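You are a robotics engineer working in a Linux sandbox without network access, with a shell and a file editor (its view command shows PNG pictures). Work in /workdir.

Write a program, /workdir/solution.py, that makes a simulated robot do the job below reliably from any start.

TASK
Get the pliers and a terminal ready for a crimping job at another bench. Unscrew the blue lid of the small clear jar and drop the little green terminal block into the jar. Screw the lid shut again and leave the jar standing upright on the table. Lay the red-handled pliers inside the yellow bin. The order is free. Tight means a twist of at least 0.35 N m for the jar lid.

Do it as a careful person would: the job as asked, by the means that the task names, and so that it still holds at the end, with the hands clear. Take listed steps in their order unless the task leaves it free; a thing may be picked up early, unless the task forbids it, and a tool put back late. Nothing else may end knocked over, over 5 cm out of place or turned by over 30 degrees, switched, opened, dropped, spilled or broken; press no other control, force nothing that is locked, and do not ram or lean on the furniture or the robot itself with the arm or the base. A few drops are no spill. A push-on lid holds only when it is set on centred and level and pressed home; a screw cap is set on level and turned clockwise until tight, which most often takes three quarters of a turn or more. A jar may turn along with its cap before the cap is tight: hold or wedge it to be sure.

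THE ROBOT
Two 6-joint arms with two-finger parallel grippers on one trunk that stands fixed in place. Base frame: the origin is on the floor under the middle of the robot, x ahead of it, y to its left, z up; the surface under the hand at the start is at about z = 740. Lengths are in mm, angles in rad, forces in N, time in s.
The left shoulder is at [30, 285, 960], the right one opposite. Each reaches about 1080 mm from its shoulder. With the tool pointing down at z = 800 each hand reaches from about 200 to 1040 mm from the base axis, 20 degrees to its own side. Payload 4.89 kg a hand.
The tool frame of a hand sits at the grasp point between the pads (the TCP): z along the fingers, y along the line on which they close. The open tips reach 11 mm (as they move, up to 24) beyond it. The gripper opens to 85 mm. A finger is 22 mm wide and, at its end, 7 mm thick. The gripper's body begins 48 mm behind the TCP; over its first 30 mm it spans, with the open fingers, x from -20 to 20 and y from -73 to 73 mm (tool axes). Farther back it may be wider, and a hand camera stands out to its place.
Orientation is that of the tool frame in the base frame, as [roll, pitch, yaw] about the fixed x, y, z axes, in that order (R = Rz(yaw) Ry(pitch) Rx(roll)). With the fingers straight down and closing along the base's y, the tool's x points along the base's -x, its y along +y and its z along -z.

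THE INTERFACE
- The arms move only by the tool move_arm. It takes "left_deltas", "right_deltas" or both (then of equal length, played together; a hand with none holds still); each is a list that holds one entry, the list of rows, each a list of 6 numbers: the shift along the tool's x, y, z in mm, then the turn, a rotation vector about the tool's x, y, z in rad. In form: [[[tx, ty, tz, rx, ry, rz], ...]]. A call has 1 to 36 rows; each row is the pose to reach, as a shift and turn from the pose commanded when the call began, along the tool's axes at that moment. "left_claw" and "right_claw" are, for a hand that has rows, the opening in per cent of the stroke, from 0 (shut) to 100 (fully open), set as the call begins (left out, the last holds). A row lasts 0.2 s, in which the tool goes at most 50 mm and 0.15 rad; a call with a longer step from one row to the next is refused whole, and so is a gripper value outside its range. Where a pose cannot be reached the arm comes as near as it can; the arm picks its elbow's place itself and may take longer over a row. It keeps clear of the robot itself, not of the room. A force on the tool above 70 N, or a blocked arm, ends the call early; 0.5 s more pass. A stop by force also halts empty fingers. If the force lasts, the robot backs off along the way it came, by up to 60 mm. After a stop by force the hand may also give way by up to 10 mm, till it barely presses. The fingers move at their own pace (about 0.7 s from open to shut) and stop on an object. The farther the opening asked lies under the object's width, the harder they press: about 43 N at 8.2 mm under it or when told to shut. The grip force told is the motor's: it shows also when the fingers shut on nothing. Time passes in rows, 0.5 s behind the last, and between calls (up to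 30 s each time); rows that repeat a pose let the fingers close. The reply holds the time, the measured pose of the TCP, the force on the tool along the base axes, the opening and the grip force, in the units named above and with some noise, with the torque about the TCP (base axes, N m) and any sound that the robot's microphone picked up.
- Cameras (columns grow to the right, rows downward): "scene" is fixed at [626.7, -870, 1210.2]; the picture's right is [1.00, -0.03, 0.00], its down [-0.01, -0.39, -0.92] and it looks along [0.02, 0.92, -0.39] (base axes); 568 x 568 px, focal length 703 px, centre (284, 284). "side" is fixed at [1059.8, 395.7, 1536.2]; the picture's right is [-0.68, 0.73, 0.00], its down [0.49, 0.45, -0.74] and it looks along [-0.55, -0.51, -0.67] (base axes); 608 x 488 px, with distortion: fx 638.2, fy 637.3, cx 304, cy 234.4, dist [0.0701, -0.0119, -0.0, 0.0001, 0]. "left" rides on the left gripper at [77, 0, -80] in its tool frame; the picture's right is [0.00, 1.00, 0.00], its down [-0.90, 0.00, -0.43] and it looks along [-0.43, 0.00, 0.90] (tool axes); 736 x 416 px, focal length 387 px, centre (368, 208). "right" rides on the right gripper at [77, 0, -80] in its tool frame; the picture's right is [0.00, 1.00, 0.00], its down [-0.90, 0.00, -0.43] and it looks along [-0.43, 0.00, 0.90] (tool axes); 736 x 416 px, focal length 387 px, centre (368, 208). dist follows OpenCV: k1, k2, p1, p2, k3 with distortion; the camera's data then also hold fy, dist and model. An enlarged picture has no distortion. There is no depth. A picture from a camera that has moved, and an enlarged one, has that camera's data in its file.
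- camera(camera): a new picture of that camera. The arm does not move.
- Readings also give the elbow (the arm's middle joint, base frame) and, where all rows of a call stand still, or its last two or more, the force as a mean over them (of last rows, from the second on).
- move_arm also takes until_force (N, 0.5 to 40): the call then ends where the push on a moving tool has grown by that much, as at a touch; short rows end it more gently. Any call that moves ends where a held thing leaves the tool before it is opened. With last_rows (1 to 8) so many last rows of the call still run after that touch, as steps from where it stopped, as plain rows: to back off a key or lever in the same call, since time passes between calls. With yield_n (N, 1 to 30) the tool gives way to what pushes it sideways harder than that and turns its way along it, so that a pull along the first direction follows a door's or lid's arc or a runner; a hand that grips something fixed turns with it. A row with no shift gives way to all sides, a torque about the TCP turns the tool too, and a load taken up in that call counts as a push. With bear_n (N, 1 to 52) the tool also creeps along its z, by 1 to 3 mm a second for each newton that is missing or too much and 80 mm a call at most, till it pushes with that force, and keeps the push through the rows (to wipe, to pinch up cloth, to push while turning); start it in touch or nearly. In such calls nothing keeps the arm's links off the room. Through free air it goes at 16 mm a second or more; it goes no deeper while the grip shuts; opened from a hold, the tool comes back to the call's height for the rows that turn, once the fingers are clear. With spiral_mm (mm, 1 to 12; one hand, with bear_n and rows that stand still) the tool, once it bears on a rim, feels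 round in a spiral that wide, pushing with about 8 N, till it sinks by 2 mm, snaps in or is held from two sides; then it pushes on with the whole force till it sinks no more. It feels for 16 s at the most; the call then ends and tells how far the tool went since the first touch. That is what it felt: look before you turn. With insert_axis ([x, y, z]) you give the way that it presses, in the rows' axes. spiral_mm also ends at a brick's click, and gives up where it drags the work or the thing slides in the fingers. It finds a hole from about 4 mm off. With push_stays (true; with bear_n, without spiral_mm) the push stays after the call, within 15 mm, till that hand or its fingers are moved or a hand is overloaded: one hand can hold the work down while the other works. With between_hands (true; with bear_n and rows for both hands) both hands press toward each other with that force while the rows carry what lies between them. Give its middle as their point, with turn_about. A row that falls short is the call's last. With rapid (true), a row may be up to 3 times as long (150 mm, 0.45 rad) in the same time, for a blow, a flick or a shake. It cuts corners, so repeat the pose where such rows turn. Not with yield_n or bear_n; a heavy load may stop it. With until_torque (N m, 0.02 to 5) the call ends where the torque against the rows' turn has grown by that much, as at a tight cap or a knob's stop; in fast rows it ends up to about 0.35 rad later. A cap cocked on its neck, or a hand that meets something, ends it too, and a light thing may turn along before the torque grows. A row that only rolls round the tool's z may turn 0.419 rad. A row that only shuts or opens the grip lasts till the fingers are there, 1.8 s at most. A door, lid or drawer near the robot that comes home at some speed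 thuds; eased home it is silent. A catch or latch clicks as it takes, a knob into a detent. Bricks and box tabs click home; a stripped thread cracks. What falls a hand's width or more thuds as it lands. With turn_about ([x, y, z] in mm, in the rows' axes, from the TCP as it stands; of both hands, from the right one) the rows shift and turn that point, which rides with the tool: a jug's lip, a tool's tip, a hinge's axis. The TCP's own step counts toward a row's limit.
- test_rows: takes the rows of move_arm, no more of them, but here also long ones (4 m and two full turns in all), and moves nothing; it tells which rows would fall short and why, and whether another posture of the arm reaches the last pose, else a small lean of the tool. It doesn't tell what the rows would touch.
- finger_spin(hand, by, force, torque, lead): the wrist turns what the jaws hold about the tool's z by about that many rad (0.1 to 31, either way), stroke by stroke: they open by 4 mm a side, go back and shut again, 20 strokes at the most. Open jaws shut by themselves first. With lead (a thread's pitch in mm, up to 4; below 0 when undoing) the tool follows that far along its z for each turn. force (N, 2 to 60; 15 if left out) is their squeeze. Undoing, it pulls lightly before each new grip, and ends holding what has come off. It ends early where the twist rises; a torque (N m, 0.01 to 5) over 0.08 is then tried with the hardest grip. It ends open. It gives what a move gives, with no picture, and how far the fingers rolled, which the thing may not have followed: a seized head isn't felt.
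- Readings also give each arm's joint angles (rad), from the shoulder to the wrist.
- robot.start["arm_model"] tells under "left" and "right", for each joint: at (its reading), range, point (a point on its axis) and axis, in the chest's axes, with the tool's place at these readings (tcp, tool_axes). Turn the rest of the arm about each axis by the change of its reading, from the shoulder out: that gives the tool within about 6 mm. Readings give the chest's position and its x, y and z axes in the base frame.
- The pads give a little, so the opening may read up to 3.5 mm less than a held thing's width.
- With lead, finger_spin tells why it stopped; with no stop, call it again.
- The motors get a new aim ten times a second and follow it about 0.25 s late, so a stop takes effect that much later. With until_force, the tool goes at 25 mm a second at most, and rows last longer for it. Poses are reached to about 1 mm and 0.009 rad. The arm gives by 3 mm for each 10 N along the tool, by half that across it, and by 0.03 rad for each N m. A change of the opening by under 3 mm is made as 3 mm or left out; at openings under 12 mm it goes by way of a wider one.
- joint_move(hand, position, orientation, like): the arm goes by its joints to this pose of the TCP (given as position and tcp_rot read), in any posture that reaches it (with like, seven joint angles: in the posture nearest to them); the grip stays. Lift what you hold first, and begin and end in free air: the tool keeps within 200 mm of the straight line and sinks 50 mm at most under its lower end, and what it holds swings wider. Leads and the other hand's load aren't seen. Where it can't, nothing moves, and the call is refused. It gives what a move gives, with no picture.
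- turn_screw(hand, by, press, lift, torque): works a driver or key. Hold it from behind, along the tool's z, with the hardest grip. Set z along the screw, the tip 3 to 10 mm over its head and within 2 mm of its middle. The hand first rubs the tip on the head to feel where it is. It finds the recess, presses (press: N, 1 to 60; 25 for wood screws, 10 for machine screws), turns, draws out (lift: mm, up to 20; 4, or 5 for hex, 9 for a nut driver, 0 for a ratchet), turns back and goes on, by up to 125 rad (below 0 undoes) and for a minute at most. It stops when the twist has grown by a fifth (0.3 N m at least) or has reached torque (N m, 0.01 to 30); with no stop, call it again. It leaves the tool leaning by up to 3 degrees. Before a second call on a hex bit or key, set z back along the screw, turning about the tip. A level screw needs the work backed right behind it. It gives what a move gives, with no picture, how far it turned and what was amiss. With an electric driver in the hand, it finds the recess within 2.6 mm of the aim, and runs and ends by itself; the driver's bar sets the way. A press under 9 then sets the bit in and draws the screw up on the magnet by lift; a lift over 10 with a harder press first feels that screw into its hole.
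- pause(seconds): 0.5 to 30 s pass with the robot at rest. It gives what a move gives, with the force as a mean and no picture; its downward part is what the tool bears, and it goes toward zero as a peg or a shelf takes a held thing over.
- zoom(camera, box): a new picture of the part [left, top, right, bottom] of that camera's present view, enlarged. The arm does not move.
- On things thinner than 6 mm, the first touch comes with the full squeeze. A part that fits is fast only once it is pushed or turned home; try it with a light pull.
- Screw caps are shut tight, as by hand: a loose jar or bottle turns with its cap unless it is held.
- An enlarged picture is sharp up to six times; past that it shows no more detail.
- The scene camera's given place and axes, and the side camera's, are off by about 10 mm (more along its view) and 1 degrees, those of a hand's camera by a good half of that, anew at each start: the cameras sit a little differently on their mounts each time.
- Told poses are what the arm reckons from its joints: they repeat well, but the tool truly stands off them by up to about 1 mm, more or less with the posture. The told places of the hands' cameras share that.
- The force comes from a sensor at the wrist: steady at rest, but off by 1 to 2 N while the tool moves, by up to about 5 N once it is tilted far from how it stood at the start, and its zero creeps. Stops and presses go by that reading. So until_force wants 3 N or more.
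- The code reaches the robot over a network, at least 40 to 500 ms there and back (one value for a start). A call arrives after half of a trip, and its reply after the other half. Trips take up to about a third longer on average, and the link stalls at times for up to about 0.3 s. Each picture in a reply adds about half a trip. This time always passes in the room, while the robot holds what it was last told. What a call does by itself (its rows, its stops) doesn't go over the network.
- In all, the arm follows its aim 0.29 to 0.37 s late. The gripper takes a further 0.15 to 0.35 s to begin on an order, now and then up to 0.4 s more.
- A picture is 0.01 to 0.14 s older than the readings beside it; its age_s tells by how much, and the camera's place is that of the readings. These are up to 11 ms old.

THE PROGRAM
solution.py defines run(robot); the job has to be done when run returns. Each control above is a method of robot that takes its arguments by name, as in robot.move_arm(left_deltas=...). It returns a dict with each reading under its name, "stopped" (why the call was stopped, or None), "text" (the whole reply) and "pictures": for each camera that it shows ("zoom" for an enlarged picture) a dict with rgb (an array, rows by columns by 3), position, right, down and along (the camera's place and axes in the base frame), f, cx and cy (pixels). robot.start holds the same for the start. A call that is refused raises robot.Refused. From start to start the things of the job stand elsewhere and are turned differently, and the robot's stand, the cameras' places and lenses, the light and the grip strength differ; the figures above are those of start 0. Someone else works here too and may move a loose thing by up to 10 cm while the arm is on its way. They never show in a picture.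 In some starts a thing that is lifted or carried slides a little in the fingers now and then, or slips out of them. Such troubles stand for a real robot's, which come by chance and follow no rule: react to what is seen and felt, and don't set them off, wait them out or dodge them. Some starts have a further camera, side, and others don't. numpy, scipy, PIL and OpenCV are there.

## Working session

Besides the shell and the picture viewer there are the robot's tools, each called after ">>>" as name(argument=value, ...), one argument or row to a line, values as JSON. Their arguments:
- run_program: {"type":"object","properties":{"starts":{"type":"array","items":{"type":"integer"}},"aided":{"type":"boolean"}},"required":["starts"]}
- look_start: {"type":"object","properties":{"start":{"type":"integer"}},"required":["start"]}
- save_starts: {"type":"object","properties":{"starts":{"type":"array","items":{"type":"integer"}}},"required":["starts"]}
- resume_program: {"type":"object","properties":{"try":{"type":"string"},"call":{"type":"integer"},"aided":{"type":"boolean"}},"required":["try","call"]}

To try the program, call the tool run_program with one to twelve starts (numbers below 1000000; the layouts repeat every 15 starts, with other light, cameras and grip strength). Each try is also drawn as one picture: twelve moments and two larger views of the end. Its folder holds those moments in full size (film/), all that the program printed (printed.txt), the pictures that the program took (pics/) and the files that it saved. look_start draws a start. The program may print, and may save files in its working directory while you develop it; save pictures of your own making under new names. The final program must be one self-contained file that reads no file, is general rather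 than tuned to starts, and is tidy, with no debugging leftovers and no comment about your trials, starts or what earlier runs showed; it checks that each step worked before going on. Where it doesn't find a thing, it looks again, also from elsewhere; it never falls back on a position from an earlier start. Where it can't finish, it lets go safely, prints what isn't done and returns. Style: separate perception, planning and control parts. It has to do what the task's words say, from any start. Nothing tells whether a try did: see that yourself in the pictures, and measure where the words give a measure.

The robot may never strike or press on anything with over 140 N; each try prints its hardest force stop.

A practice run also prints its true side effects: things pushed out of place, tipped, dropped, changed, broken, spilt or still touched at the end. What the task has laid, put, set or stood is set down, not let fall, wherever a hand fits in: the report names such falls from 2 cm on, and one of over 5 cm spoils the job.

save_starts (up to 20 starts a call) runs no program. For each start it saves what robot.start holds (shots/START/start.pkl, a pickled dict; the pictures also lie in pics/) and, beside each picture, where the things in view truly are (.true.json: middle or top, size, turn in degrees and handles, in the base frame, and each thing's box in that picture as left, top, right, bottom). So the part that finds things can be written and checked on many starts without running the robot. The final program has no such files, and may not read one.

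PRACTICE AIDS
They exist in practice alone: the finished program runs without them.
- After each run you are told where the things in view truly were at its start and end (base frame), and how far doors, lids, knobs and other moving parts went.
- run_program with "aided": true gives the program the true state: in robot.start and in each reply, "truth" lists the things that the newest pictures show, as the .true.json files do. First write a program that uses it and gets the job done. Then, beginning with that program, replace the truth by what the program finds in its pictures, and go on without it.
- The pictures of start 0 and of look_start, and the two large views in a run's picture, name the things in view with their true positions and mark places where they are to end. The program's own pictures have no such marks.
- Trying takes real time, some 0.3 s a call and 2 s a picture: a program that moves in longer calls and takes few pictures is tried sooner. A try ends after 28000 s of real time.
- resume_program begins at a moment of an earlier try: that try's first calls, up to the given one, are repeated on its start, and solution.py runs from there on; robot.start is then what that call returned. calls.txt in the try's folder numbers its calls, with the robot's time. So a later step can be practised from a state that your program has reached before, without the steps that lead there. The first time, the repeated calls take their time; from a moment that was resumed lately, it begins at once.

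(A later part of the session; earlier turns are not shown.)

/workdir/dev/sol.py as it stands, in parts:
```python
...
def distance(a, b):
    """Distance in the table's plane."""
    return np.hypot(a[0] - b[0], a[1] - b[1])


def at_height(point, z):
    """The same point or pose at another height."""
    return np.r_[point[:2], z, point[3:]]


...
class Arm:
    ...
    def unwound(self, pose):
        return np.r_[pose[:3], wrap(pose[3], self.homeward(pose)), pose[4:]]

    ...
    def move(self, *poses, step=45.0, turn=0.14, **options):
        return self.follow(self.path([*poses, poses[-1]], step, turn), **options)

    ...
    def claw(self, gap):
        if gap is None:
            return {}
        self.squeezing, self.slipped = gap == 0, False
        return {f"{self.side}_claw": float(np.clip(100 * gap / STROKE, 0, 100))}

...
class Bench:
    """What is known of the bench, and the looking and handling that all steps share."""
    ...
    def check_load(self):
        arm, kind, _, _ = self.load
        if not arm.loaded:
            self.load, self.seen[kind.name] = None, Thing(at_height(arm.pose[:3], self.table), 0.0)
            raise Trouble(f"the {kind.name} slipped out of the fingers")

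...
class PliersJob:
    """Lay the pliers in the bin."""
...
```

```bash
cd /workdir/dev; cat > fault.py <<'E'
import numpy as np
def install(sol,robot,pr):
    rng=np.random.default_rng(int(robot.start['pictures']['right']['rgb'][:20].sum()))
    state={'n':0}
    def skip(self): self.done=True
    sol.PliersJob.step=skip
    carry=sol.Bench.carry
    def c(self,pose):
        arm,kind,_,h=self.load
        if kind.name=='terminal block' and self.hold is not None and sol.distance(pose,self.jar)<3 and state['n']<2:
            state['n']+=1
            D=rng.uniform(35,95); a=arm.aim.copy(); g=arm.unwound(pose); L=sol.distance(a,g)
            if L>D+5:
                p=g+(a-g)*D/L; q=g+(a-g)*(D-12)/L
                arm.move(sol.at_height(p,h))
                pr(f'FAULT drop at {D:.0f} from the jar')
                arm.move(sol.at_height(q,h),step=5,**arm.claw(40)); arm.squeezing=arm.slipped=True
                self.check_load()
        carry(self,pose)
    sol.Bench.carry=c
E
sed -i 's/if .slipped. in l:/if "slipped" in l and t0:/' rep.py
```

```text
(no output)
```

>>> run_program(
  starts=[1016,1017,1018,1019,1020,1021,1022,1023],
  aided=true,
)

```text
start 1016: the program ran to its end; ended at 876 s after 485 calls; force stops 0; side effects: none; picture: runs/023_start1016/film.png
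truly, at the start (base frame, mm): parts jar middle [650.0, -50.0, 775.0], turned -90.0 degrees; terminal block middle [701.0, -148.0, 745.0], turned -87.0 degrees; pliers middle [807.0, -315.0, 748.0], turned -94.0 degrees; parts bin middle [569.0, 300.0, 802.0], turned -134.0 degrees; jar lid middle [650.0, -50.0, 807.0], turned -90.0 degrees; claw boom middle [836.0, 188.0, 826.0], turned to -0.0 degrees (shut -25.0, open 50.0); claw finger middle [825.0, 96.0, 828.0], turned to 17.5 degrees (shut 0.0, open 35.0); stripboard middle [725.0, -295.0, 748.0], turned -84.0 degrees; claw turntable middle [841.0, 235.0, 815.0], turned to -0.0 degrees (shut -75.0, open 75.0)
truly, at the end (base frame, mm): parts jar middle [650.0, -50.0, 775.0], turned -92.0 degrees; terminal block middle [564.0, -27.0, 744.0], turned -172.0 degrees; pliers middle [807.0, -315.0, 748.0], turned -94.0 degrees; parts bin middle [569.0, 300.0, 802.0], turned -134.0 degrees
truly, parts that move: claw boom turns from -25 (shut) to 50 (open) degrees: -0 at the start, -0 to -0 on the way, -0 at the end; claw finger turns from 0 (shut) to 35 (open) degrees: 17.5 at the start, 17.5 to 17.5 on the way, 17.5 at the end; claw turntable turns from -75 (shut) to 75 (open) degrees: -0 at the start, -0 to -0 on the way, -0 at the end; claw thumb turns from 0 (shut) to 35 (open) degrees: 17.5 at the start, 17.5 to 17.5 on the way, 17.5 at the end; claw wrist turns from -75 (shut) to 75 (open) degrees: 0 at the start, 0 to 0 on the way, 0 at the end; pan knob turns from -150 (shut) to 150 (open) degrees: 0 at the start, 0 to 0 on the way, 0 at the end
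Trouble: the terminal block slipped out of the fingers.
Trouble: the grip missed the terminal block.
FAULT drop at 54 from the jar
Trouble: the terminal block slipped out of the fingers.
Trouble: the fingers met something on their way down to the terminal block.
Trouble: the terminal block kept moving.
Trouble: the fingers met something on their way down to the terminal block.
Trouble: the fingers met something on their way down to the terminal block.
Trouble: the fingers met something on their way down to the terminal block.
Trouble: the terminal block kept moving.
Trouble: the terminal block kept moving.
Trouble: the terminal block kept moving.
Trouble: the terminal block kept moving.
Done: the pliers lie in the bin.
NOT DONE: the terminal block is in the jar.
Done: the lid is screwed tight.
Done: the jar stands upright.

start 1017: the program ran to its end; ended at 740 s after 440 calls; force stops 0; side effects: none; picture: runs/023_start1017/film.png
truly, at the start (base frame, mm): parts jar middle [650.0, -50.0, 775.0], turned -90.0 degrees; terminal block middle [828.0, -172.0, 745.0], turned 123.0 degrees; pliers middle [642.0, -222.0, 748.0], turned 91.0 degrees; parts bin middle [572.0, 322.0, 802.0], turned 55.0 degrees; jar lid middle [650.0, -50.0, 807.0], turned -90.0 degrees; stripboard middle [725.0, -295.0, 748.0], turned -84.0 degrees; claw finger middle [825.0, 96.0, 828.0], turned to 17.5 degrees (shut 0.0, open 35.0); claw boom middle [836.0, 188.0, 826.0], turned to -0.0 degrees (shut -25.0, open 50.0)
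truly, at the end (base frame, mm): parts jar middle [649.0, -50.0, 775.0], turned -90.0 degrees; terminal block middle [651.0, -50.0, 749.0], turned -36.0 degrees; pliers middle [642.0, -222.0, 748.0], turned 91.0 degrees; parts bin middle [572.0, 322.0, 802.0], turned 55.0 degrees
truly, parts that move: claw finger turns from 0 (shut) to 35 (open) degrees: 17.5 at the start, 17.5 to 17.5 on the way, 17.5 at the end; claw boom turns from -25 (shut) to 50 (open) degrees: -0 at the start, -0 to -0 on the way, -0 at the end; pan knob turns from -150 (shut) to 150 (open) degrees: 0 at the start, 0 to 0 on the way, 0 at the end; claw thumb turns from 0 (shut) to 35 (open) degrees: 17.5 at the start, 17.5 to 17.5 on the way, 17.5 at the end; claw wrist turns from -75 (shut) to 75 (open) degrees: 0 at the start, 0 to 0 on the way, 0 at the end; claw turntable turns from -75 (shut) to 75 (open) degrees: -0 at the start, -0 to -0 on the way, -0 at the end; claw knob turns from -150 (shut) to 150 (open) degrees: 0 at the start, 0 to 0 on the way, 0 at the end; tilt knob turns from -150 (shut) to 150 (open) degrees: -50 at the start, -50 to -50 on the way, -50 at the end
FAULT drop at 37 from the jar
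Trouble: the terminal block slipped out of the fingers.
FAULT drop at 71 from the jar
Trouble: the terminal block slipped out of the fingers.
Done: the pliers lie in the bin.
Done: the terminal block is in the jar.
Done: the lid is screwed tight.
Done: the jar stands upright.

start 1018: the program ran to its end; ended at 411 s after 222 calls; force stops 0; side effects: none; picture: runs/023_start1018/film.png
truly, at the start (base frame, mm): parts jar middle [700.0, 50.0, 775.0], turned -90.0 degrees; terminal block middle [876.0, -135.0, 745.0], turned -54.0 degrees; pliers middle [674.0, -210.0, 748.0], turned 116.0 degrees; parts bin middle [619.0, 275.0, 802.0], turned -45.0 degrees; jar lid middle [700.0, 50.0, 807.0], turned -90.0 degrees; stripboard middle [775.0, -195.0, 748.0], turned -84.0 degrees
truly, at the end (base frame, mm): parts jar middle [701.0, 49.0, 775.0], turned -92.0 degrees; terminal block middle [702.0, 49.0, 748.0], turned 152.0 degrees; pliers middle [674.0, -210.0, 748.0], turned 116.0 degrees; parts bin middle [620.0, 278.0, 802.0], turned -45.0 degrees
truly, parts that move: claw finger turns from 0 (shut) to 35 (open) degrees: 17.5 at the start, 17.5 to 17.5 on the way, 17.5 at the end; claw thumb turns from 0 (shut) to 35 (open) degrees: 17.5 at the start, 17.5 to 17.5 on the way, 17.5 at the end; claw wrist turns from -75 (shut) to 75 (open) degrees: 0 at the start, 0 to 0 on the way, 0 at the end; claw boom turns from -25 (shut) to 50 (open) degrees: -0 at the start, -0 to -0 on the way, -0 at the end; claw turntable turns from -75 (shut) to 75 (open) degrees: -0 at the start, -0 to -0 on the way, -0 at the end
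FAULT drop at 63 from the jar
Trouble: the terminal block slipped out of the fingers.
Done: the pliers lie in the bin.
Done: the terminal block is in the jar.
Done: the lid is screwed tight.
Done: the jar stands upright.

start 1019: the program ran to its end; ended at 415 s after 223 calls; force stops 0; side effects: none; picture: runs/023_start1019/film.png
truly, at the start (base frame, mm): parts jar middle [600.0, 50.0, 775.0], turned -90.0 degrees; terminal block middle [771.0, -15.0, 745.0], turned 179.0 degrees; pliers middle [653.0, -329.0, 748.0], turned -170.0 degrees; parts bin middle [471.0, 516.0, 802.0], turned 123.0 degrees; jar lid middle [600.0, 50.0, 807.0], turned -90.0 degrees; stripboard middle [675.0, -195.0, 748.0], turned -84.0 degrees; claw boom middle [786.0, 288.0, 826.0], turned to -0.0 degrees (shut -25.0, open 50.0); claw finger middle [775.0, 196.0, 828.0], turned to 17.5 degrees (shut 0.0, open 35.0)
truly, at the end (base frame, mm): parts jar middle [600.0, 50.0, 775.0], turned -92.0 degrees; terminal block middle [599.0, 50.0, 748.0], turned 155.0 degrees; pliers middle [653.0, -329.0, 748.0], turned -170.0 degrees; parts bin middle [471.0, 516.0, 802.0], turned 123.0 degrees; tester slider middle [711.0, -457.0, 764.0], slid to -0.0 (shut 0.0, open 10.0)
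truly, parts that move: claw boom turns from -25 (shut) to 50 (open) degrees: -0 at the start, -0 to -0 on the way, -0 at the end; claw finger turns from 0 (shut) to 35 (open) degrees: 17.5 at the start, 17.5 to 17.5 on the way, 17.5 at the end; pan knob turns from -150 (shut) to 150 (open) degrees: 0 at the start, 0 to 0 on the way, 0 at the end; claw thumb turns from 0 (shut) to 35 (open) degrees: 17.5 at the start, 17.5 to 17.5 on the way, 17.5 at the end; claw wrist turns from -75 (shut) to 75 (open) degrees: 0 at the start, 0 to 0 on the way, 0 at the end; claw turntable turns from -75 (shut) to 75 (open) degrees: -0 at the start, -0 to -0 on the way, -0 at the end; tester slider slides from 0 (shut) to 10 (open) mm: -0 at the start, -0 to -0 on the way, -0 at the end
FAULT drop at 66 from the jar
Trouble: the terminal block slipped out of the fingers.
Done: the pliers lie in the bin.
Done: the terminal block is in the jar.
Done: the lid is screwed tight.
Done: the jar stands upright.

start 1020: the program ran to its end; ended at 910 s after 497 calls; force stops 0; side effects: none; picture: runs/023_start1020/film.png
truly, at the start (base frame, mm): parts jar middle [650.0, 0.0, 775.0], turned -90.0 degrees; terminal block middle [755.0, -163.0, 745.0], turned 156.0 degrees; pliers middle [807.0, -266.0, 748.0], turned -94.0 degrees; parts bin middle [607.0, 185.0, 802.0], turned 95.0 degrees; jar lid middle [650.0, 0.0, 807.0], turned -90.0 degrees; stripboard middle [725.0, -245.0, 748.0], turned -84.0 degrees; claw finger middle [825.0, 146.0, 828.0], turned to 17.5 degrees (shut 0.0, open 35.0); claw boom middle [836.0, 238.0, 826.0], turned to -0.0 degrees (shut -25.0, open 50.0); claw wrist middle [839.0, 185.0, 815.0], turned to 0.0 degrees (shut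 -75.0, open 75.0)
truly, at the end (base frame, mm): parts jar middle [650.0, 0.0, 775.0], turned -94.0 degrees; terminal block middle [665.0, -12.0, 817.0], turned 106.0 degrees; pliers middle [807.0, -266.0, 748.0], turned -94.0 degrees; parts bin middle [607.0, 185.0, 802.0], turned 95.0 degrees
truly, parts that move: claw finger turns from 0 (shut) to 35 (open) degrees: 17.5 at the start, 17.5 to 17.5 on the way, 17.5 at the end; claw boom turns from -25 (shut) to 50 (open) degrees: -0 at the start, -0 to -0 on the way, -0 at the end; claw wrist turns from -75 (shut) to 75 (open) degrees: 0 at the start, 0 to 0 on the way, 0 at the end; claw thumb turns from 0 (shut) to 35 (open) degrees: 17.5 at the start, 17.5 to 17.5 on the way, 17.5 at the end; claw turntable turns from -75 (shut) to 75 (open) degrees: -0 at the start, -0 to -0 on the way, -0 at the end
FAULT drop at 52 from the jar
Trouble: the terminal block slipped out of the fingers.
Trouble: the fingers met something on their way down to the terminal block.
Trouble: the terminal block kept moving.
Trouble: the terminal block kept moving.
Trouble: the terminal block kept moving.
Trouble: the terminal block kept moving.
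Trouble: the terminal block kept moving.
Trouble: the terminal block kept moving.
Trouble: the terminal block kept moving.
Trouble: the terminal block kept moving.
Trouble: the terminal block kept moving.
Trouble: the terminal block kept moving.
Done: the pliers lie in the bin.
NOT DONE: the terminal block is in the jar.
Done: the lid is screwed tight.
Done: the jar stands upright.

start 1021: the program ran to its end; ended at 520 s after 314 calls; force stops 0; side effects: none; picture: runs/023_start1021/film.png
truly, at the start (base frame, mm): parts jar middle [650.0, 0.0, 775.0], turned -90.0 degrees; terminal block middle [717.0, -20.0, 745.0], turned 107.0 degrees; pliers middle [803.0, -170.0, 748.0], turned -88.0 degrees; parts bin middle [634.0, 219.0, 802.0], turned 22.0 degrees; jar lid middle [650.0, 0.0, 807.0], turned -90.0 degrees; claw finger middle [825.0, 146.0, 828.0], turned to 17.5 degrees (shut 0.0, open 35.0); claw boom middle [836.0, 238.0, 826.0], turned to -0.0 degrees (shut -25.0, open 50.0); claw wrist middle [839.0, 185.0, 815.0], turned to 0.0 degrees (shut -75.0, open 75.0); claw turntable middle [841.0, 285.0, 815.0], turned to -0.0 degrees (shut -75.0, open 75.0); claw thumb middle [865.0, 146.0, 828.0], turned to 17.5 degrees (shut 0.0, open 35.0)
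truly, at the end (base frame, mm): parts jar middle [655.0, -91.0, 775.0], turned -92.0 degrees; terminal block middle [577.0, 65.0, 748.0], turned -69.0 degrees; pliers middle [803.0, -170.0, 748.0], turned -88.0 degrees; parts bin middle [637.0, 219.0, 802.0], turned 23.0 degrees
truly, parts that move: claw finger turns from 0 (shut) to 35 (open) degrees: 17.5 at the start, 17.5 to 17.5 on the way, 17.5 at the end; claw boom turns from -25 (shut) to 50 (open) degrees: -0 at the start, -0 to -0 on the way, -0 at the end; claw wrist turns from -75 (shut) to 75 (open) degrees: 0 at the start, 0 to 0 on the way, 0 at the end; claw turntable turns from -75 (shut) to 75 (open) degrees: -0 at the start, -0 to -0 on the way, -0 at the end; claw thumb turns from 0 (shut) to 35 (open) degrees: 17.5 at the start, 17.5 to 17.5 on the way, 17.5 at the end
FAULT drop at 48 from the jar
Trouble: the terminal block slipped out of the fingers.
Trouble: the fingers met something on their way down to the terminal block.
Trouble: the fingers met something on their way down to the terminal block.
Trouble: the fingers met something on their way down to the terminal block.
Trouble: the fingers met something on their way down to the terminal block.
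Trouble: the fingers met something on their way down to the terminal block.
Trouble: the fingers met something on their way down to the terminal block.
Trouble: the hand met something on its way down to the jar.
Trouble: the hand met something on its way down to the jar.
Trouble: the hand met something on its way down to the jar.
Trouble: the hand met something on its way down to the jar.
Trouble: the hand met something on its way down to the jar.
Trouble: the hand met something on its way down to the jar.
Trouble: the hand met something on its way down to the jar.
Trouble: the hand met something on its way down to the jar.
Done: the pliers lie in the bin.
NOT DONE: the terminal block is in the jar.
NOT DONE: the lid is screwed tight.
NOT DONE: the jar stands upright.

start 1022: the program ran to its end; ended at 544 s after 353 calls; force stops 0; side effects: none; picture: runs/023_start1022/film.png
truly, at the start (base frame, mm): parts jar middle [650.0, 0.0, 775.0], turned -90.0 degrees; terminal block middle [776.0, -152.0, 745.0], turned -15.0 degrees; pliers middle [763.0, -333.0, 748.0], turned 172.0 degrees; parts bin middle [580.0, 191.0, 802.0], turned -174.0 degrees; claw boom middle [836.0, 238.0, 826.0], turned to -0.0 degrees (shut -25.0, open 50.0); claw finger middle [825.0, 146.0, 828.0], turned to 17.5 degrees (shut 0.0, open 35.0); claw turntable middle [841.0, 285.0, 815.0], turned to -0.0 degrees (shut -75.0, open 75.0); jar lid middle [650.0, 0.0, 807.0], turned -90.0 degrees; claw wrist middle [839.0, 185.0, 815.0], turned to 0.0 degrees (shut -75.0, open 75.0); claw thumb middle [865.0, 146.0, 828.0], turned to 17.5 degrees (shut 0.0, open 35.0); stripboard middle [725.0, -245.0, 748.0], turned -84.0 degrees; servo claw rig middle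 [845.0, 285.0, 765.0], turned -90.0 degrees; servo lead rig plug middle [866.0, 337.0, 762.0], turned -90.0 degrees
truly, at the end (base frame, mm): parts jar middle [650.0, -1.0, 775.0], turned -92.0 degrees; terminal block middle [531.0, 54.0, 748.0], turned -60.0 degrees; pliers middle [763.0, -333.0, 748.0], turned 172.0 degrees; parts bin middle [580.0, 191.0, 802.0], turned -174.0 degrees
truly, parts that move: claw boom turns from -25 (shut) to 50 (open) degrees: -0 at the start, -0 to -0 on the way, -0 at the end; claw finger turns from 0 (shut) to 35 (open) degrees: 17.5 at the start, 17.5 to 17.5 on the way, 17.5 at the end; claw turntable turns from -75 (shut) to 75 (open) degrees: -0 at the start, -0 to -0 on the way, -0 at the end; claw wrist turns from -75 (shut) to 75 (open) degrees: 0 at the start, 0 to 0 on the way, 0 at the end; claw thumb turns from 0 (shut) to 35 (open) degrees: 17.5 at the start, 17.5 to 17.5 on the way, 17.5 at the end
Trouble: the terminal block slipped out of the fingers.
FAULT drop at 61 from the jar
Trouble: the terminal block slipped out of the fingers.
Trouble: the last look does not show the terminal block.
Trouble: the last look does not show the terminal block.
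Trouble: the last look does not show the terminal block.
Trouble: the last look does not show the terminal block.
Trouble: the last look does not show the terminal block.
Trouble: the last look does not show the terminal block.
Trouble: the last look does not show the terminal block.
Trouble: the last look does not show the terminal block.
Trouble: the last look does not show the terminal block.
Trouble: the last look does not show the terminal block.
Done: the pliers lie in the bin.
NOT DONE: the terminal block is in the jar.
Done: the lid is screwed tight.
Done: the jar stands upright.

start 1023: the program ran to its end; ended at 467 s after 243 calls; force stops 0; side effects: none; picture: runs/023_start1023/film.png
truly, at the start (base frame, mm): parts jar middle [600.0, 50.0, 775.0], turned -90.0 degrees; terminal block middle [695.0, 3.0, 745.0], turned 52.0 degrees; pliers middle [775.0, -197.0, 748.0], turned -89.0 degrees; parts bin middle [505.0, 264.0, 802.0], turned -58.0 degrees; stripboard middle [675.0, -195.0, 748.0], turned -84.0 degrees; jar lid middle [600.0, 50.0, 807.0], turned -90.0 degrees; claw finger middle [775.0, 196.0, 828.0], turned to 17.5 degrees (shut 0.0, open 35.0); claw boom middle [786.0, 288.0, 826.0], turned to -0.0 degrees (shut -25.0, open 50.0); cell tester middle [695.0, -425.0, 755.0], turned -90.0 degrees; tester slider middle [711.0, -457.0, 764.0], slid to -0.0 (shut 0.0, open 10.0); claw wrist middle [789.0, 235.0, 815.0], turned to 0.0 degrees (shut -75.0, open 75.0); claw turntable middle [791.0, 335.0, 815.0], turned to -0.0 degrees (shut -75.0, open 75.0); claw thumb middle [815.0, 196.0, 828.0], turned to 17.5 degrees (shut 0.0, open 35.0)
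truly, at the end (base frame, mm): parts jar middle [600.0, 49.0, 775.0], turned -92.0 degrees; terminal block middle [600.0, 50.0, 748.0], turned 155.0 degrees; pliers middle [775.0, -197.0, 748.0], turned -89.0 degrees; parts bin middle [505.0, 264.0, 802.0], turned -58.0 degrees; tester slider middle [711.0, -457.0, 764.0], slid to -0.0 (shut 0.0, open 10.0)
truly, parts that move: claw finger turns from 0 (shut) to 35 (open) degrees: 17.5 at the start, 17.5 to 17.5 on the way, 17.5 at the end; claw boom turns from -25 (shut) to 50 (open) degrees: -0 at the start, -0 to -0 on the way, -0 at the end; tester slider slides from 0 (shut) to 10 (open) mm: -0 at the start, -0 to -0 on the way, -0 at the end; claw wrist turns from -75 (shut) to 75 (open) degrees: 0 at the start, 0 to 0 on the way, 0 at the end; claw turntable turns from -75 (shut) to 75 (open) degrees: -0 at the start, -0 to -0 on the way, -0 at the end; claw thumb turns from 0 (shut) to 35 (open) degrees: 17.5 at the start, 17.5 to 17.5 on the way, 17.5 at the end
FAULT drop at 37 from the jar
Trouble: the terminal block slipped out of the fingers.
FAULT drop at 37 from the jar
Trouble: the terminal block slipped out of the fingers.
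Done: the pliers lie in the bin.
Done: the terminal block is in the jar.
Done: the lid is screwed tight.
Done: the jar stands upright.
```

```bash
cd /workdir; ls; ls dev; ls runs | tail -30; wc -l dev/parts/*.py
```

```text
dev
pics
runs
shots
solution.py
start0
__pycache__
a.png
after.sh
b.png
build.sh
core.py
ed.py
fault.py
fault_lid.py
fault_rim.py
fault_wall.py
io_.py
lg.sh
lib.py
ls_truth.py
m_left.png
m_right.png
m_scene.png
mont.py
mounts.pkl
o0.txt
o1.txt
parts
parts_v1
per.py
rect.py
rep.py
show.py
sol.py
sol_v2.py
t_all.py
t_bin.py
t_bounce.py
t_cal.py
t_cast.py
t_chroma.py
t_cl.py
t_col.py
t_dim.py
t_find.py
t_free.py
t_lid.py
t_moved.py
t_piv.py
t_pl.py
t_room.py
t_v1.py
t_vis.py
wrap.py
wrapper.py
020_start1008
020_start1009
020_start1010
020_start1011
021_start1005
021_start1007
021_start1012
021_start1013
021_start1014
021_start1015
022_start197
022_start198
022_start199
022_start200
022_start201
022_start202
022_start203
022_start204
022_start205
022_start206
022_start207
022_start208
023_start1016
023_start1017
023_start1018
023_start1019
023_start1020
023_start1021
023_start1022
023_start1023
   78 dev/parts/0_head.py
   61 dev/parts/1_geometry.py
  330 dev/parts/2_perception.py
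  165 dev/parts/3_planning.py
  166 dev/parts/4_control.py
  651 dev/parts/5_task.py
 1451 total
```

```bash
cd /workdir; cat dev/parts/0_head.py dev/parts/1_geometry.py dev/parts/2_perception.py
```

```text
"""Lay the pliers in the bin, drop the terminal block into the jar and screw the jar shut.

The right hand holds the jar from the side for as long as it is open, while the left hand
works the lid and fills it.  Whatever only the right hand can reach is passed to the left
by way of a free patch of table.  Lengths are in mm, angles in rad, forces in N.
"""
from collections import namedtuple
from itertools import islice, product

import cv2
import numpy as np
from scipy.ndimage import map_coordinates
from scipy.optimize import least_squares, minimize
from scipy.spatial.transform import Rotation

rad = np.radians
UP = np.array([0.0, 0.0, 1.0])

# spread: how much wider than usual the thing is at its grip, as pliers are that stand open.
Thing = namedtuple("Thing", "place yaw spread", defaults=[0.0])
Box = namedtuple("Box", "length width height taper")
# A way to take a thing: the hand's turn from the thing's yaw, and the place along its length.
Grip = namedtuple("Grip", "turn width offset cost")
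# style: tells where the fingers come down; plain: upright and at the thing's usual place.
Grasp = namedtuple("Grasp", "pose width opening style plain")
# slacks: how much wider than the thing the fingers open, with room and without;
# half_length and room: the line round which it needs so much bare table to be set down.
Kind = namedtuple("Kind", "name find grips slacks half_length room")
# origin: a pose that sets the thing down again; height: how high it is carried.
Load = namedtuple("Load", "arm kind origin height")

# The things of the job.
NOMINAL_TABLE = 740.0
JAR_RADIUS, JAR_RIM, JAR_TOP = 30.5, 70.0, 73.0     # heights of the open and the shut jar
LID_RADIUS, LID_HEIGHT = 29.9, 12.0                 # the radius as the cameras see it
JAR_WIDTH, LID_WIDTH = 59.0, 61.0                   # as the fingers read them
THREAD_PITCH = 4.0
TERMINAL = Box(15.0, 8.0, 10.0, 0.0)
BIN = Box(233.5, 149.5, 124.0, 4.4)
BIN_FLOOR = 3.0
HANDLE_HEIGHT = 8.0                                 # of the handles' axes above the table
PIVOT = 46.0                                        # of the pliers, ahead of their middle
# Stations along the pliers (towards the head), and a handle's inner and outer edge there.
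HANDLE_SHAPE = np.array([[-87.0, -80.0, -50.0, -20.0, 0.0, 8.0, 14.0],
                         [16.0, 14.5, 14.5, 12.5, 8.5, 6.5, 6.5],
                         [25.0, 26.5, 27.2, 25.8, 23.7, 23.5, 20.5]])

# The hands, in the tool frame.
STROKE, FINGER_WIDTH = 85.0, 22.0
WRIST = 242.0                                       # how far behind the TCP the wrist's middle lies
CAMERA_PLACE = np.array([77.0, 0.0, -80.0])
CAMERA_AXES = np.array([[0.0, 1.0, 0.0], [-0.9021, 0.0, -0.4315], [-0.4315, 0.0, 0.9021]]).T
CAMERA_FOCAL = 387.0

# How the job is done.
TRAVEL_HEIGHT = 190.0                               # of the TCP above the table
LOW_CARRY = 112.0                                   # enough to pass over the jar, but not the bin
HOVER = 55.0                                        # the last look is taken so far above a grasp
TIP_CLEARANCE = 1.2                                 # between the fingertips and the table in a grasp
RELAY_PLACE = np.array([-130.0, -110.0, 0.0])       # wished-for places, counted from the jar
LID_PLACE = np.array([-125.0, 10.0, 0.0])
HOLD_HEIGHT, HOLD_LEAN = 39.0, rad(72)              # the side hold of the jar
LID_GRIP = 9.0                                      # the TCP above the lid's top
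SWING = rad(37)                                     # half a stroke of the wrist on the lid
STROKE_RISE = THREAD_PITCH * SWING / np.pi
SEATED = 6.0                                        # a seated lid is less far above a shut one
TIGHTENING, PROOF = 0.55, 0.45                      # N m: turned with, and then read at rest
DROP_DEPTH = 28.0                                   # the fingers reach so far into the jar


class Trouble(Exception):
    """A step did not work out."""


class Lost(Trouble):
    """A search of the whole bench found nothing."""


# ------------------------------------------------------------------------------ geometry
# A pose is [x, y, z, heading, lean x, lean y]: the heading is the azimuth of the tool's
# camera side, the lean swings the fingers from straight down towards that level direction.

def flat(azimuth):
    return np.array([np.cos(azimuth), np.sin(azimuth), 0.0])


def azimuth_of(vector):
    return np.arctan2(vector[1], vector[0])


def wrap(angle, near=0.0, period=2 * np.pi):
    return near + (angle - near + period / 2) % period - period / 2


def distance(a, b):
    """Distance in the table's plane."""
    return np.hypot(a[0] - b[0], a[1] - b[1])


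def at_height(point, z):
    """The same point or pose at another height."""
    return np.r_[point[:2], z, point[3:]]


def raised(point, by):
    return at_height(point, point[2] + by)


def shifted(pose, by):
    return np.r_[pose[:3] + by, pose[3:]]


def make_pose(point, heading, lean=0.0, toward=None):
    return np.r_[point[:3], heading, lean * flat(heading if toward is None else toward)[:2]]


def axes_of(pose):
    lean = Rotation.from_rotvec([pose[5], -pose[4], 0.0])
    return (lean * Rotation.from_euler("z", pose[3])).as_matrix() @ np.diag([1.0, -1.0, -1.0])


def pose_of(point, axes):
    pose = make_pose(point, 0.0, np.arccos(np.clip(-axes[2, 2], -1, 1)), azimuth_of(axes[:, 2]))
    pose[3] = -azimuth_of(axes_of(pose).T @ axes[:, 0])
    return pose


def box_corners(thing, box):
    """Corners of a box that stands on thing.place with its length along thing.yaw."""
    corners = [[x * (box.length / 2 - inset), y * (box.width / 2 - inset), z]
               for x in (-1, 1) for y in (-1, 1) for z, inset in ((0.0, box.taper), (box.height, 0.0))]
    return thing.place + np.array(corners) @ frame(thing.yaw)


def frame(yaw):
    """Rows: the directions along, across and up of a thing that is turned by yaw."""
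    return np.array([flat(yaw), flat(yaw + np.pi / 2), UP])


# ---------------------------------------------------------------------------- perception

def tint_of(picture):
    """A camera's colour cast, from a picture that shows mostly table."""
    pixels = np.asarray(picture["rgb"], np.float32).reshape(-1, 3)
    tint = np.median(pixels[pixels.max(1) >= np.percentile(pixels.max(1), 25)], 0)
    return tint / tint.max()


class View:
    """A hand camera's picture, balanced so that the table is white, and its geometry."""

    def __init__(self, picture, tint, mount=np.zeros(6)):
        self.focal = picture["f"]
        self.centre = np.array([picture["cx"], picture["cy"]]) - 0.5
        self.told_origin = np.array(picture["position"], float)
        self.told_axes = np.c_[picture["right"], picture["down"], picture["along"]]
        rgb = np.asarray(picture["rgb"], np.float32)
        pixels = rgb[::4, ::4].reshape(-1, 3)
        top, untinted = pixels.max(1), pixels / tint
        pale = (untinted.min(1) > 0.78 * untinted.max(1)) & (top >= 70) & (top < 252)
        if pale.sum() > 200:
            pale &= top >= np.median(top[pale])
            rgb /= np.median(pixels[pale], 0)
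        else:
            rgb /= 220.0 * tint
        self.rgb = cv2.GaussianBlur(rgb, (0, 0), 0.7)
        self.size = np.array(rgb.shape[1::-1])
        self.remount(mount)

    def remount(self, mount):
        """Correct the told place by a shift (mm) and a turn (mrad) in the camera's axes."""
        self.origin = self.told_origin + self.told_axes @ mount[:3]
        self.axes = self.told_axes @ Rotation.from_rotvec(mount[3:] / 1000).as_matrix()

    def project(self, points):
        local = (points - self.origin) @ self.axes
        return self.centre + self.focal * local[..., :2] / np.maximum(local[..., 2:], 1.0)

    def on_level(self, pixels, z):
        """Where the pixels' rays meet the level z."""
        local = (pixels - self.centre) / self.focal
        rays = np.concatenate([local, np.ones_like(local[..., :1])], -1) @ self.axes.T
        return self.origin + rays * ((z - self.origin[2]) / np.minimum(rays[..., 2], -1e-3))[..., None]

    def shows(self, pixels, margin=4):
        return ((pixels > margin) & (pixels < self.size - 1 - margin)).all(-1)

    def pixel_size(self, point):
        return (point - self.origin) @ self.axes[:, 2] / self.focal

    def colour(self, name):
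        """The pixels of that colour, and an image whose edges outline them."""
        r, g, b = np.moveaxis(self.rgb, 2, 0)
        if name == "blue":
            return (b - r > 0.18 * b + 0.03) & (b > 1.06 * g) & (g > 1.03 * r), b - r
        if name == "green":
            lead = g - np.maximum(r, 0.92 * b)
            return (lead > 0.10 * g + 0.025) & (g > 1.04 * b), g - r
        if name == "red":
            return (r - g > 0.3 * r + 0.03) & (g - b < 0.3 * (r - b)) & (b < 0.8 * r), r - g
        return (g - b > 0.33 * g + 0.02) & (r > 0.92 * g) & (g > 0.62 * r), g - b

    def plan_view(self, image, centre, half, step):
        """The image as seen from above on the centre's level, and the cells' places."""
        ticks = np.arange(-half, half + step / 2, step)
        cells = centre + np.stack([*np.meshgrid(ticks, ticks), np.zeros((len(ticks),) * 2)], -1)
        pixels = self.project(cells).astype(np.float32)
        return cv2.remap(np.float32(image), pixels, None, cv2.INTER_LINEAR), cells


def sample(image, pixels):
    return map_coordinates(image, [pixels[..., 1], pixels[..., 0]], order=1, mode="nearest")


def blobs(mask, least, join=3):
    """The mask's connected parts of at least that many pixels, the largest first."""
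    mask = cv2.morphologyEx(np.uint8(mask), cv2.MORPH_CLOSE, np.ones((join, join), np.uint8))
    _, labels, stats, _ = cv2.connectedComponentsWithStats(mask)
    areas = stats[:, cv2.CC_STAT_AREA]
    return [labels == i for i in np.argsort(-areas) if i and areas[i] >= least][:8]


def contour(mask):
    found = cv2.findContours(np.uint8(mask), cv2.RETR_EXTERNAL, cv2.CHAIN_APPROX_NONE)[0]
    return max(found, key=len)[:, 0].astype(float)


def sharpen(points, signal, reach=4.0):
    """Move the points of a closed outline across it onto the signal's steepest fall."""
    tangent = np.roll(points, -2, 0) - np.roll(points, 2, 0)
    normal = tangent[:, ::-1] * [-1, 1] / (np.linalg.norm(tangent, axis=1)[:, None] + 1e-9)
    normal *= np.sign(((points - points.mean(0)) * normal).sum())
    offsets = np.linspace(-reach, reach, 17)
    profile = sample(signal, points[:, None] + offsets[:, None] * normal[:, None])
    fall = np.maximum(-np.diff(profile), 0) ** 2
    return points + normal * (fall @ (offsets[1:] + offsets[:-1]) / 2 / (fall.sum(1) + 1e-6))[:, None]


def hull_points(mask, count):
    """Points evenly spaced round the mask's convex hull."""
    hull = cv2.convexHull(cv2.findNonZero(np.uint8(mask)))[:, 0].astype(float)
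    hull = np.r_[hull, hull[:1]]
    run = np.r_[0, np.cumsum(np.linalg.norm(np.diff(hull, axis=0), axis=1))]
    stops = np.linspace(0, run[-1], count, endpoint=False)
    return np.c_[np.interp(stops, run, hull[:, 0]), np.interp(stops, run, hull[:, 1])]


def lid_misses(view, edge, top):
    """By how much the edge's rays pass outside a level lid whose top's middle is given."""
    depths = np.array([0.0, 0.5, 1.5, 4.0, 7.0, 10.0, LID_HEIGHT])
    radii = LID_RADIUS - np.array([1.0, 0.4, 0, 0, 0, 0, 0])
    points = view.on_level(edge[:, None], top[2] - depths)
    return (np.linalg.norm(points[..., :2] - top[:2], axis=-1) - radii).min(1)


def lid_outline(view, height, slack):
    """The middle of the lid's top, about at that height, and its outline in the picture."""
    mask, signal = view.colour("blue")
    best, best_share = None, 0.4
    for blob in blobs(mask, 300, join=5):
        if blob.sum() < 0.6 * cv2.contourArea(np.float32(hull_points(blob, 40))):
            continue
        edge = contour(blob)
        edge = sharpen(edge[::max(2, len(edge) // 120)], signal)
        edge = edge[view.shows(edge, 5)]
        if len(edge) < 25:
            continue
        guess = at_height(view.on_level(edge, height - 3).mean(0), height)
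        fit = least_squares(lambda top: lid_misses(view, edge, top), guess, loss="cauchy", f_scale=0.5)
        good = abs(fit.fun) < max(0.7, 1.3 * view.pixel_size(fit.x))
        bearings = azimuth_of((view.on_level(edge[good], fit.x[2] - 3) - fit.x).T)
        round_enough = len(set(np.floor(bearings / rad(30)))) >= 8
        if round_enough and good.mean() > best_share and abs(fit.x[2] - height) < slack:
            best, best_share = (fit.x, edge), good.mean()
    return best


def find_lid(view, height, slack=25.0):
    found = lid_outline(view, height, slack)
    return found and Thing(found[0], 0.0)


def find_loose_lid(view, table):
    lid = find_lid(view, table + LID_HEIGHT)
    return lid and Thing(at_height(lid.place, table), 0.0)


def calibrate(sightings):
    """A camera's mount and the lid's top from (view, top, edge) sightings of a lid at rest.

    Also returns the worst view's typical miss, which tells whether they all agree.
    """
    def misses(x):
        for view, _, _ in sightings:
            view.remount(x[:6])
        return [lid_misses(view, edge, x[6:]) for view, _, edge in sightings]

    def residuals(x):
        prior = x[:6] / [12, 12, 12, 20, 20, 20]
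        return np.concatenate([m * np.sqrt(30 / len(m)) for m in misses(x)] + [prior])

    guess = np.r_[np.zeros(6), np.median([top for _, top, _ in sightings], 0)]
    x = least_squares(residuals, guess, loss="soft_l1", f_scale=0.3).x
    return x[:6], x[6:], max(np.median(abs(m)) for m in misses(x))


def box_misses(view, edge, thing, box):
    """By how many pixels the edge's points lie outside the box's silhouette."""
    corners = view.project(box_corners(thing, box))
    polygon = corners[cv2.convexHull(np.float32(corners), returnPoints=False)[:, 0]]
    sides = np.roll(polygon, -1, 0) - polygon
    normals = sides[:, ::-1] * [1, -1] / (np.linalg.norm(sides, axis=1)[:, None] + 1e-9)
    return (edge @ normals.T - (polygon * normals).sum(1)).max(1)


def fit_box(view, edge, box, level):
    """The box on that level whose silhouette fits the edge best; parts of it may be hidden."""
    seen = edge[view.shows(edge, 5)]

    def thing_at(x):
        return Thing(at_height(x[:2], level), x[2] / 100)

    def residuals(x):
        miss = box_misses(view, seen, thing_at(x), box)
        return np.where(miss > 0, miss, -np.sqrt(np.log1p(miss ** 2)))

    middle = view.on_level(edge, level + 0.7 * box.height).mean(0)
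    fits = [least_squares(residuals, np.r_[middle[:2], 100 * yaw], loss="soft_l1", max_nfev=60)
            for yaw in rad([0, 30, 60, 90, 120, 150])]
    thing = thing_at(min(fits, key=lambda fit: fit.cost).x)
    return thing, box_misses(view, seen, thing, box)


def yellow_outline(view):
    mask, signal = view.colour("yellow")
    parts = blobs(cv2.morphologyEx(np.uint8(mask), cv2.MORPH_OPEN, np.ones((3, 3), np.uint8)), 1000)
    if not parts or parts[0].sum() < 5000:
        return None
    parts = [part for part in parts if part.sum() > 0.1 * parts[0].sum()]
    edge = sharpen(hull_points(np.any(parts, 0), 160), signal, 3.0)
    return edge if view.shows(edge, 5).sum() >= 20 else None


def find_bin(view, table, least_share=0.2):
    """The bin, if at least that share of the yellow outline agrees with it."""
    edge = yellow_outline(view)
    if edge is None:
        return None
    thing, miss = fit_box(view, edge, BIN, table)
    return thing if (abs(miss) < 4).sum() > least_share * len(edge) else None


def bin_is_at(view, bin_):
    """Whether a close view, which shows only part of the bin, agrees with that place."""
    edge = yellow_outline(view)
    if edge is None:
        return False
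    miss = box_misses(view, edge, bin_, BIN)
    return (miss > 10).mean() < 0.04 and (abs(miss) < 10).mean() > 0.15


def find_terminal(view, level):
    """The small green block that stands on that level."""
    mask, signal = view.colour("green")
    best, best_doubt = None, 1.0
    for blob in blobs(mask, 20, join=7):
        edge = hull_points(blob, 32)
        spread = view.on_level(edge, level + TERMINAL.height / 2)
        span = 2 * np.linalg.norm(spread - spread.mean(0), axis=1).max()
        if not (11 < span < 32 and view.shows(edge, 9).all()):
            continue
        thing, miss = fit_box(view, sharpen(edge, signal, 2.5), TERMINAL, level)
        around = view.plan_view(mask, raised(thing.place, TERMINAL.height / 2), 40, 1.0)[0]
        stray = around.sum() - around[22:-22, 22:-22].sum()
        doubt = abs(miss).mean() / (1 + 0.7 / view.pixel_size(thing.place)) + stray / 100
        if doubt < best_doubt:
            best, best_doubt = thing, doubt
    return best


def handle_weights(along, across, splay):
    """1 on the pliers' handles, negative round them, 0 farther off (in the pliers' axes)."""
    stations, inner, outer = HANDLE_SHAPE
    shut = (along - PIVOT + 1j * abs(across)) * np.exp(1j * splay)
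    along, across = shut.real + PIVOT, shut.imag
    depth = np.min([across - np.interp(along, stations, inner), np.interp(along, stations, outer) - across,
                    along - stations[0], stations[-1] - along], axis=0)
    near = (across < 40) & (along > -100) & (along < 40)
    return np.clip(depth / 1.5, -1, 1) * near


def match_handles(view, red, height):
    """Roughly the place, yaw and splay at which two handles cover the most red."""
    plan, cells = view.plan_view(red, view.on_level(view.centre, height), 460, 3.5)
    x, y = np.meshgrid(*[np.arange(-105, 106, 3.5)] * 2)
    matches = []
    for yaw, splay in product(np.arange(0, 2 * np.pi, rad(7.5)), rad([0, 6, 12])):
        weights = handle_weights(x * np.cos(yaw) + y * np.sin(yaw), y * np.cos(yaw) - x * np.sin(yaw), splay)
        _, score, _, (col, row) = cv2.minMaxLoc(cv2.filter2D(plan, -1, np.float32(weights)))
        matches.append((score, cells[row, col], yaw, splay))
    return max(matches, key=lambda match: match[0])[1:]


def find_pliers(view, level):
    """The pliers by their two red handles; the yaw points towards the head."""
    red = np.float32(view.colour("red")[0])
    if red.sum() < 150:
        return None
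    place, yaw, splay = match_handles(view, red, level + HANDLE_HEIGHT)
    along, across = [grid.ravel() for grid in np.meshgrid(np.arange(-99, 40, 2.0), np.arange(-70, 71, 1.0))]
    local = np.c_[along, across, np.zeros_like(along)]

    def mismatch(p):
        weights = handle_weights(along, across, np.clip(p[3] / 100, -0.02, 0.4))
        pixels = view.project(at_height(p[:2], place[2]) + local @ frame(p[2] / 50))
        return -weights @ (sample(red, pixels) * view.shows(pixels, 0)) / weights[weights > 0].sum()

    starts = [np.r_[place[:2], 50 * yaw, 100 * splay], np.r_[(place - 73 * flat(yaw))[:2], 50 * (yaw + np.pi), 0]]
    fits = [minimize(mismatch, p, method="Nelder-Mead",
                     options=dict(initial_simplex=p + np.r_[np.zeros((1, 4)), 3 * np.eye(4)], xatol=0.1, fatol=1e-3))
            for p in starts]
    fit = min(fits, key=lambda f: f.fun)
    if fit.fun > -0.55:
        return None
    return Thing(at_height(fit.x[:2], level), wrap(fit.x[2] / 50), 2 * (PIVOT + 7) * max(fit.x[3] / 100, 0))


def share_of_jar(view, colour, point):
    """How much of the jar's cross-section at that point has the colour, seen from above."""
    coloured, cells = view.plan_view(view.colour(colour)[0], point, JAR_RADIUS, 1.0)
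    return coloured[np.linalg.norm(cells - point, axis=-1) < JAR_RADIUS - 2].mean()


def block_in_jar(view, foot):
    return share_of_jar(view, "green", raised(foot, 7)) > 0.014


def lid_on_jar(view, foot):
    return share_of_jar(view, "blue", raised(foot, JAR_TOP + 5)) > 0.3


def clutter(view, points):
    """The share of the points that show something coloured or dark instead of table."""
    pixels = view.project(points)
    colours = np.array([sample(view.rgb[..., i], pixels) for i in range(3)])
    top = colours.max(0)
    return (((colours.min(0) < 0.68 * top) | (top < 0.2)) & view.shows(pixels)).mean()


class FreeTable:
    """How much bare table a picture shows round any point."""

    STEP, HALF = 2.0, 400.0

    def __init__(self, view, centre):
        plan, cells = view.plan_view(cv2.medianBlur(view.rgb, 5), centre, self.HALF, self.STEP)
        top = plan.max(-1) + 1e-3
        shade = cv2.GaussianBlur(np.log(top + 0.2), (0, 0), 1.0)
        smooth = np.hypot(*np.gradient(shade)) < 0.035
        bare = smooth & (top > 0.3) & (top - plan.min(-1) < 0.21 * top)
        bare[[0, -1]] = bare[:, [0, -1]] = False
        largest = blobs(bare, 1, join=1)
        self.room_map = self.STEP * cv2.distanceTransform(np.uint8(largest[0] if largest else bare), cv2.DIST_L2, 5)
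        self.corner = cells[0, 0]

    def room(self, points):
        return sample(self.room_map, (points - self.corner) / self.STEP)
```

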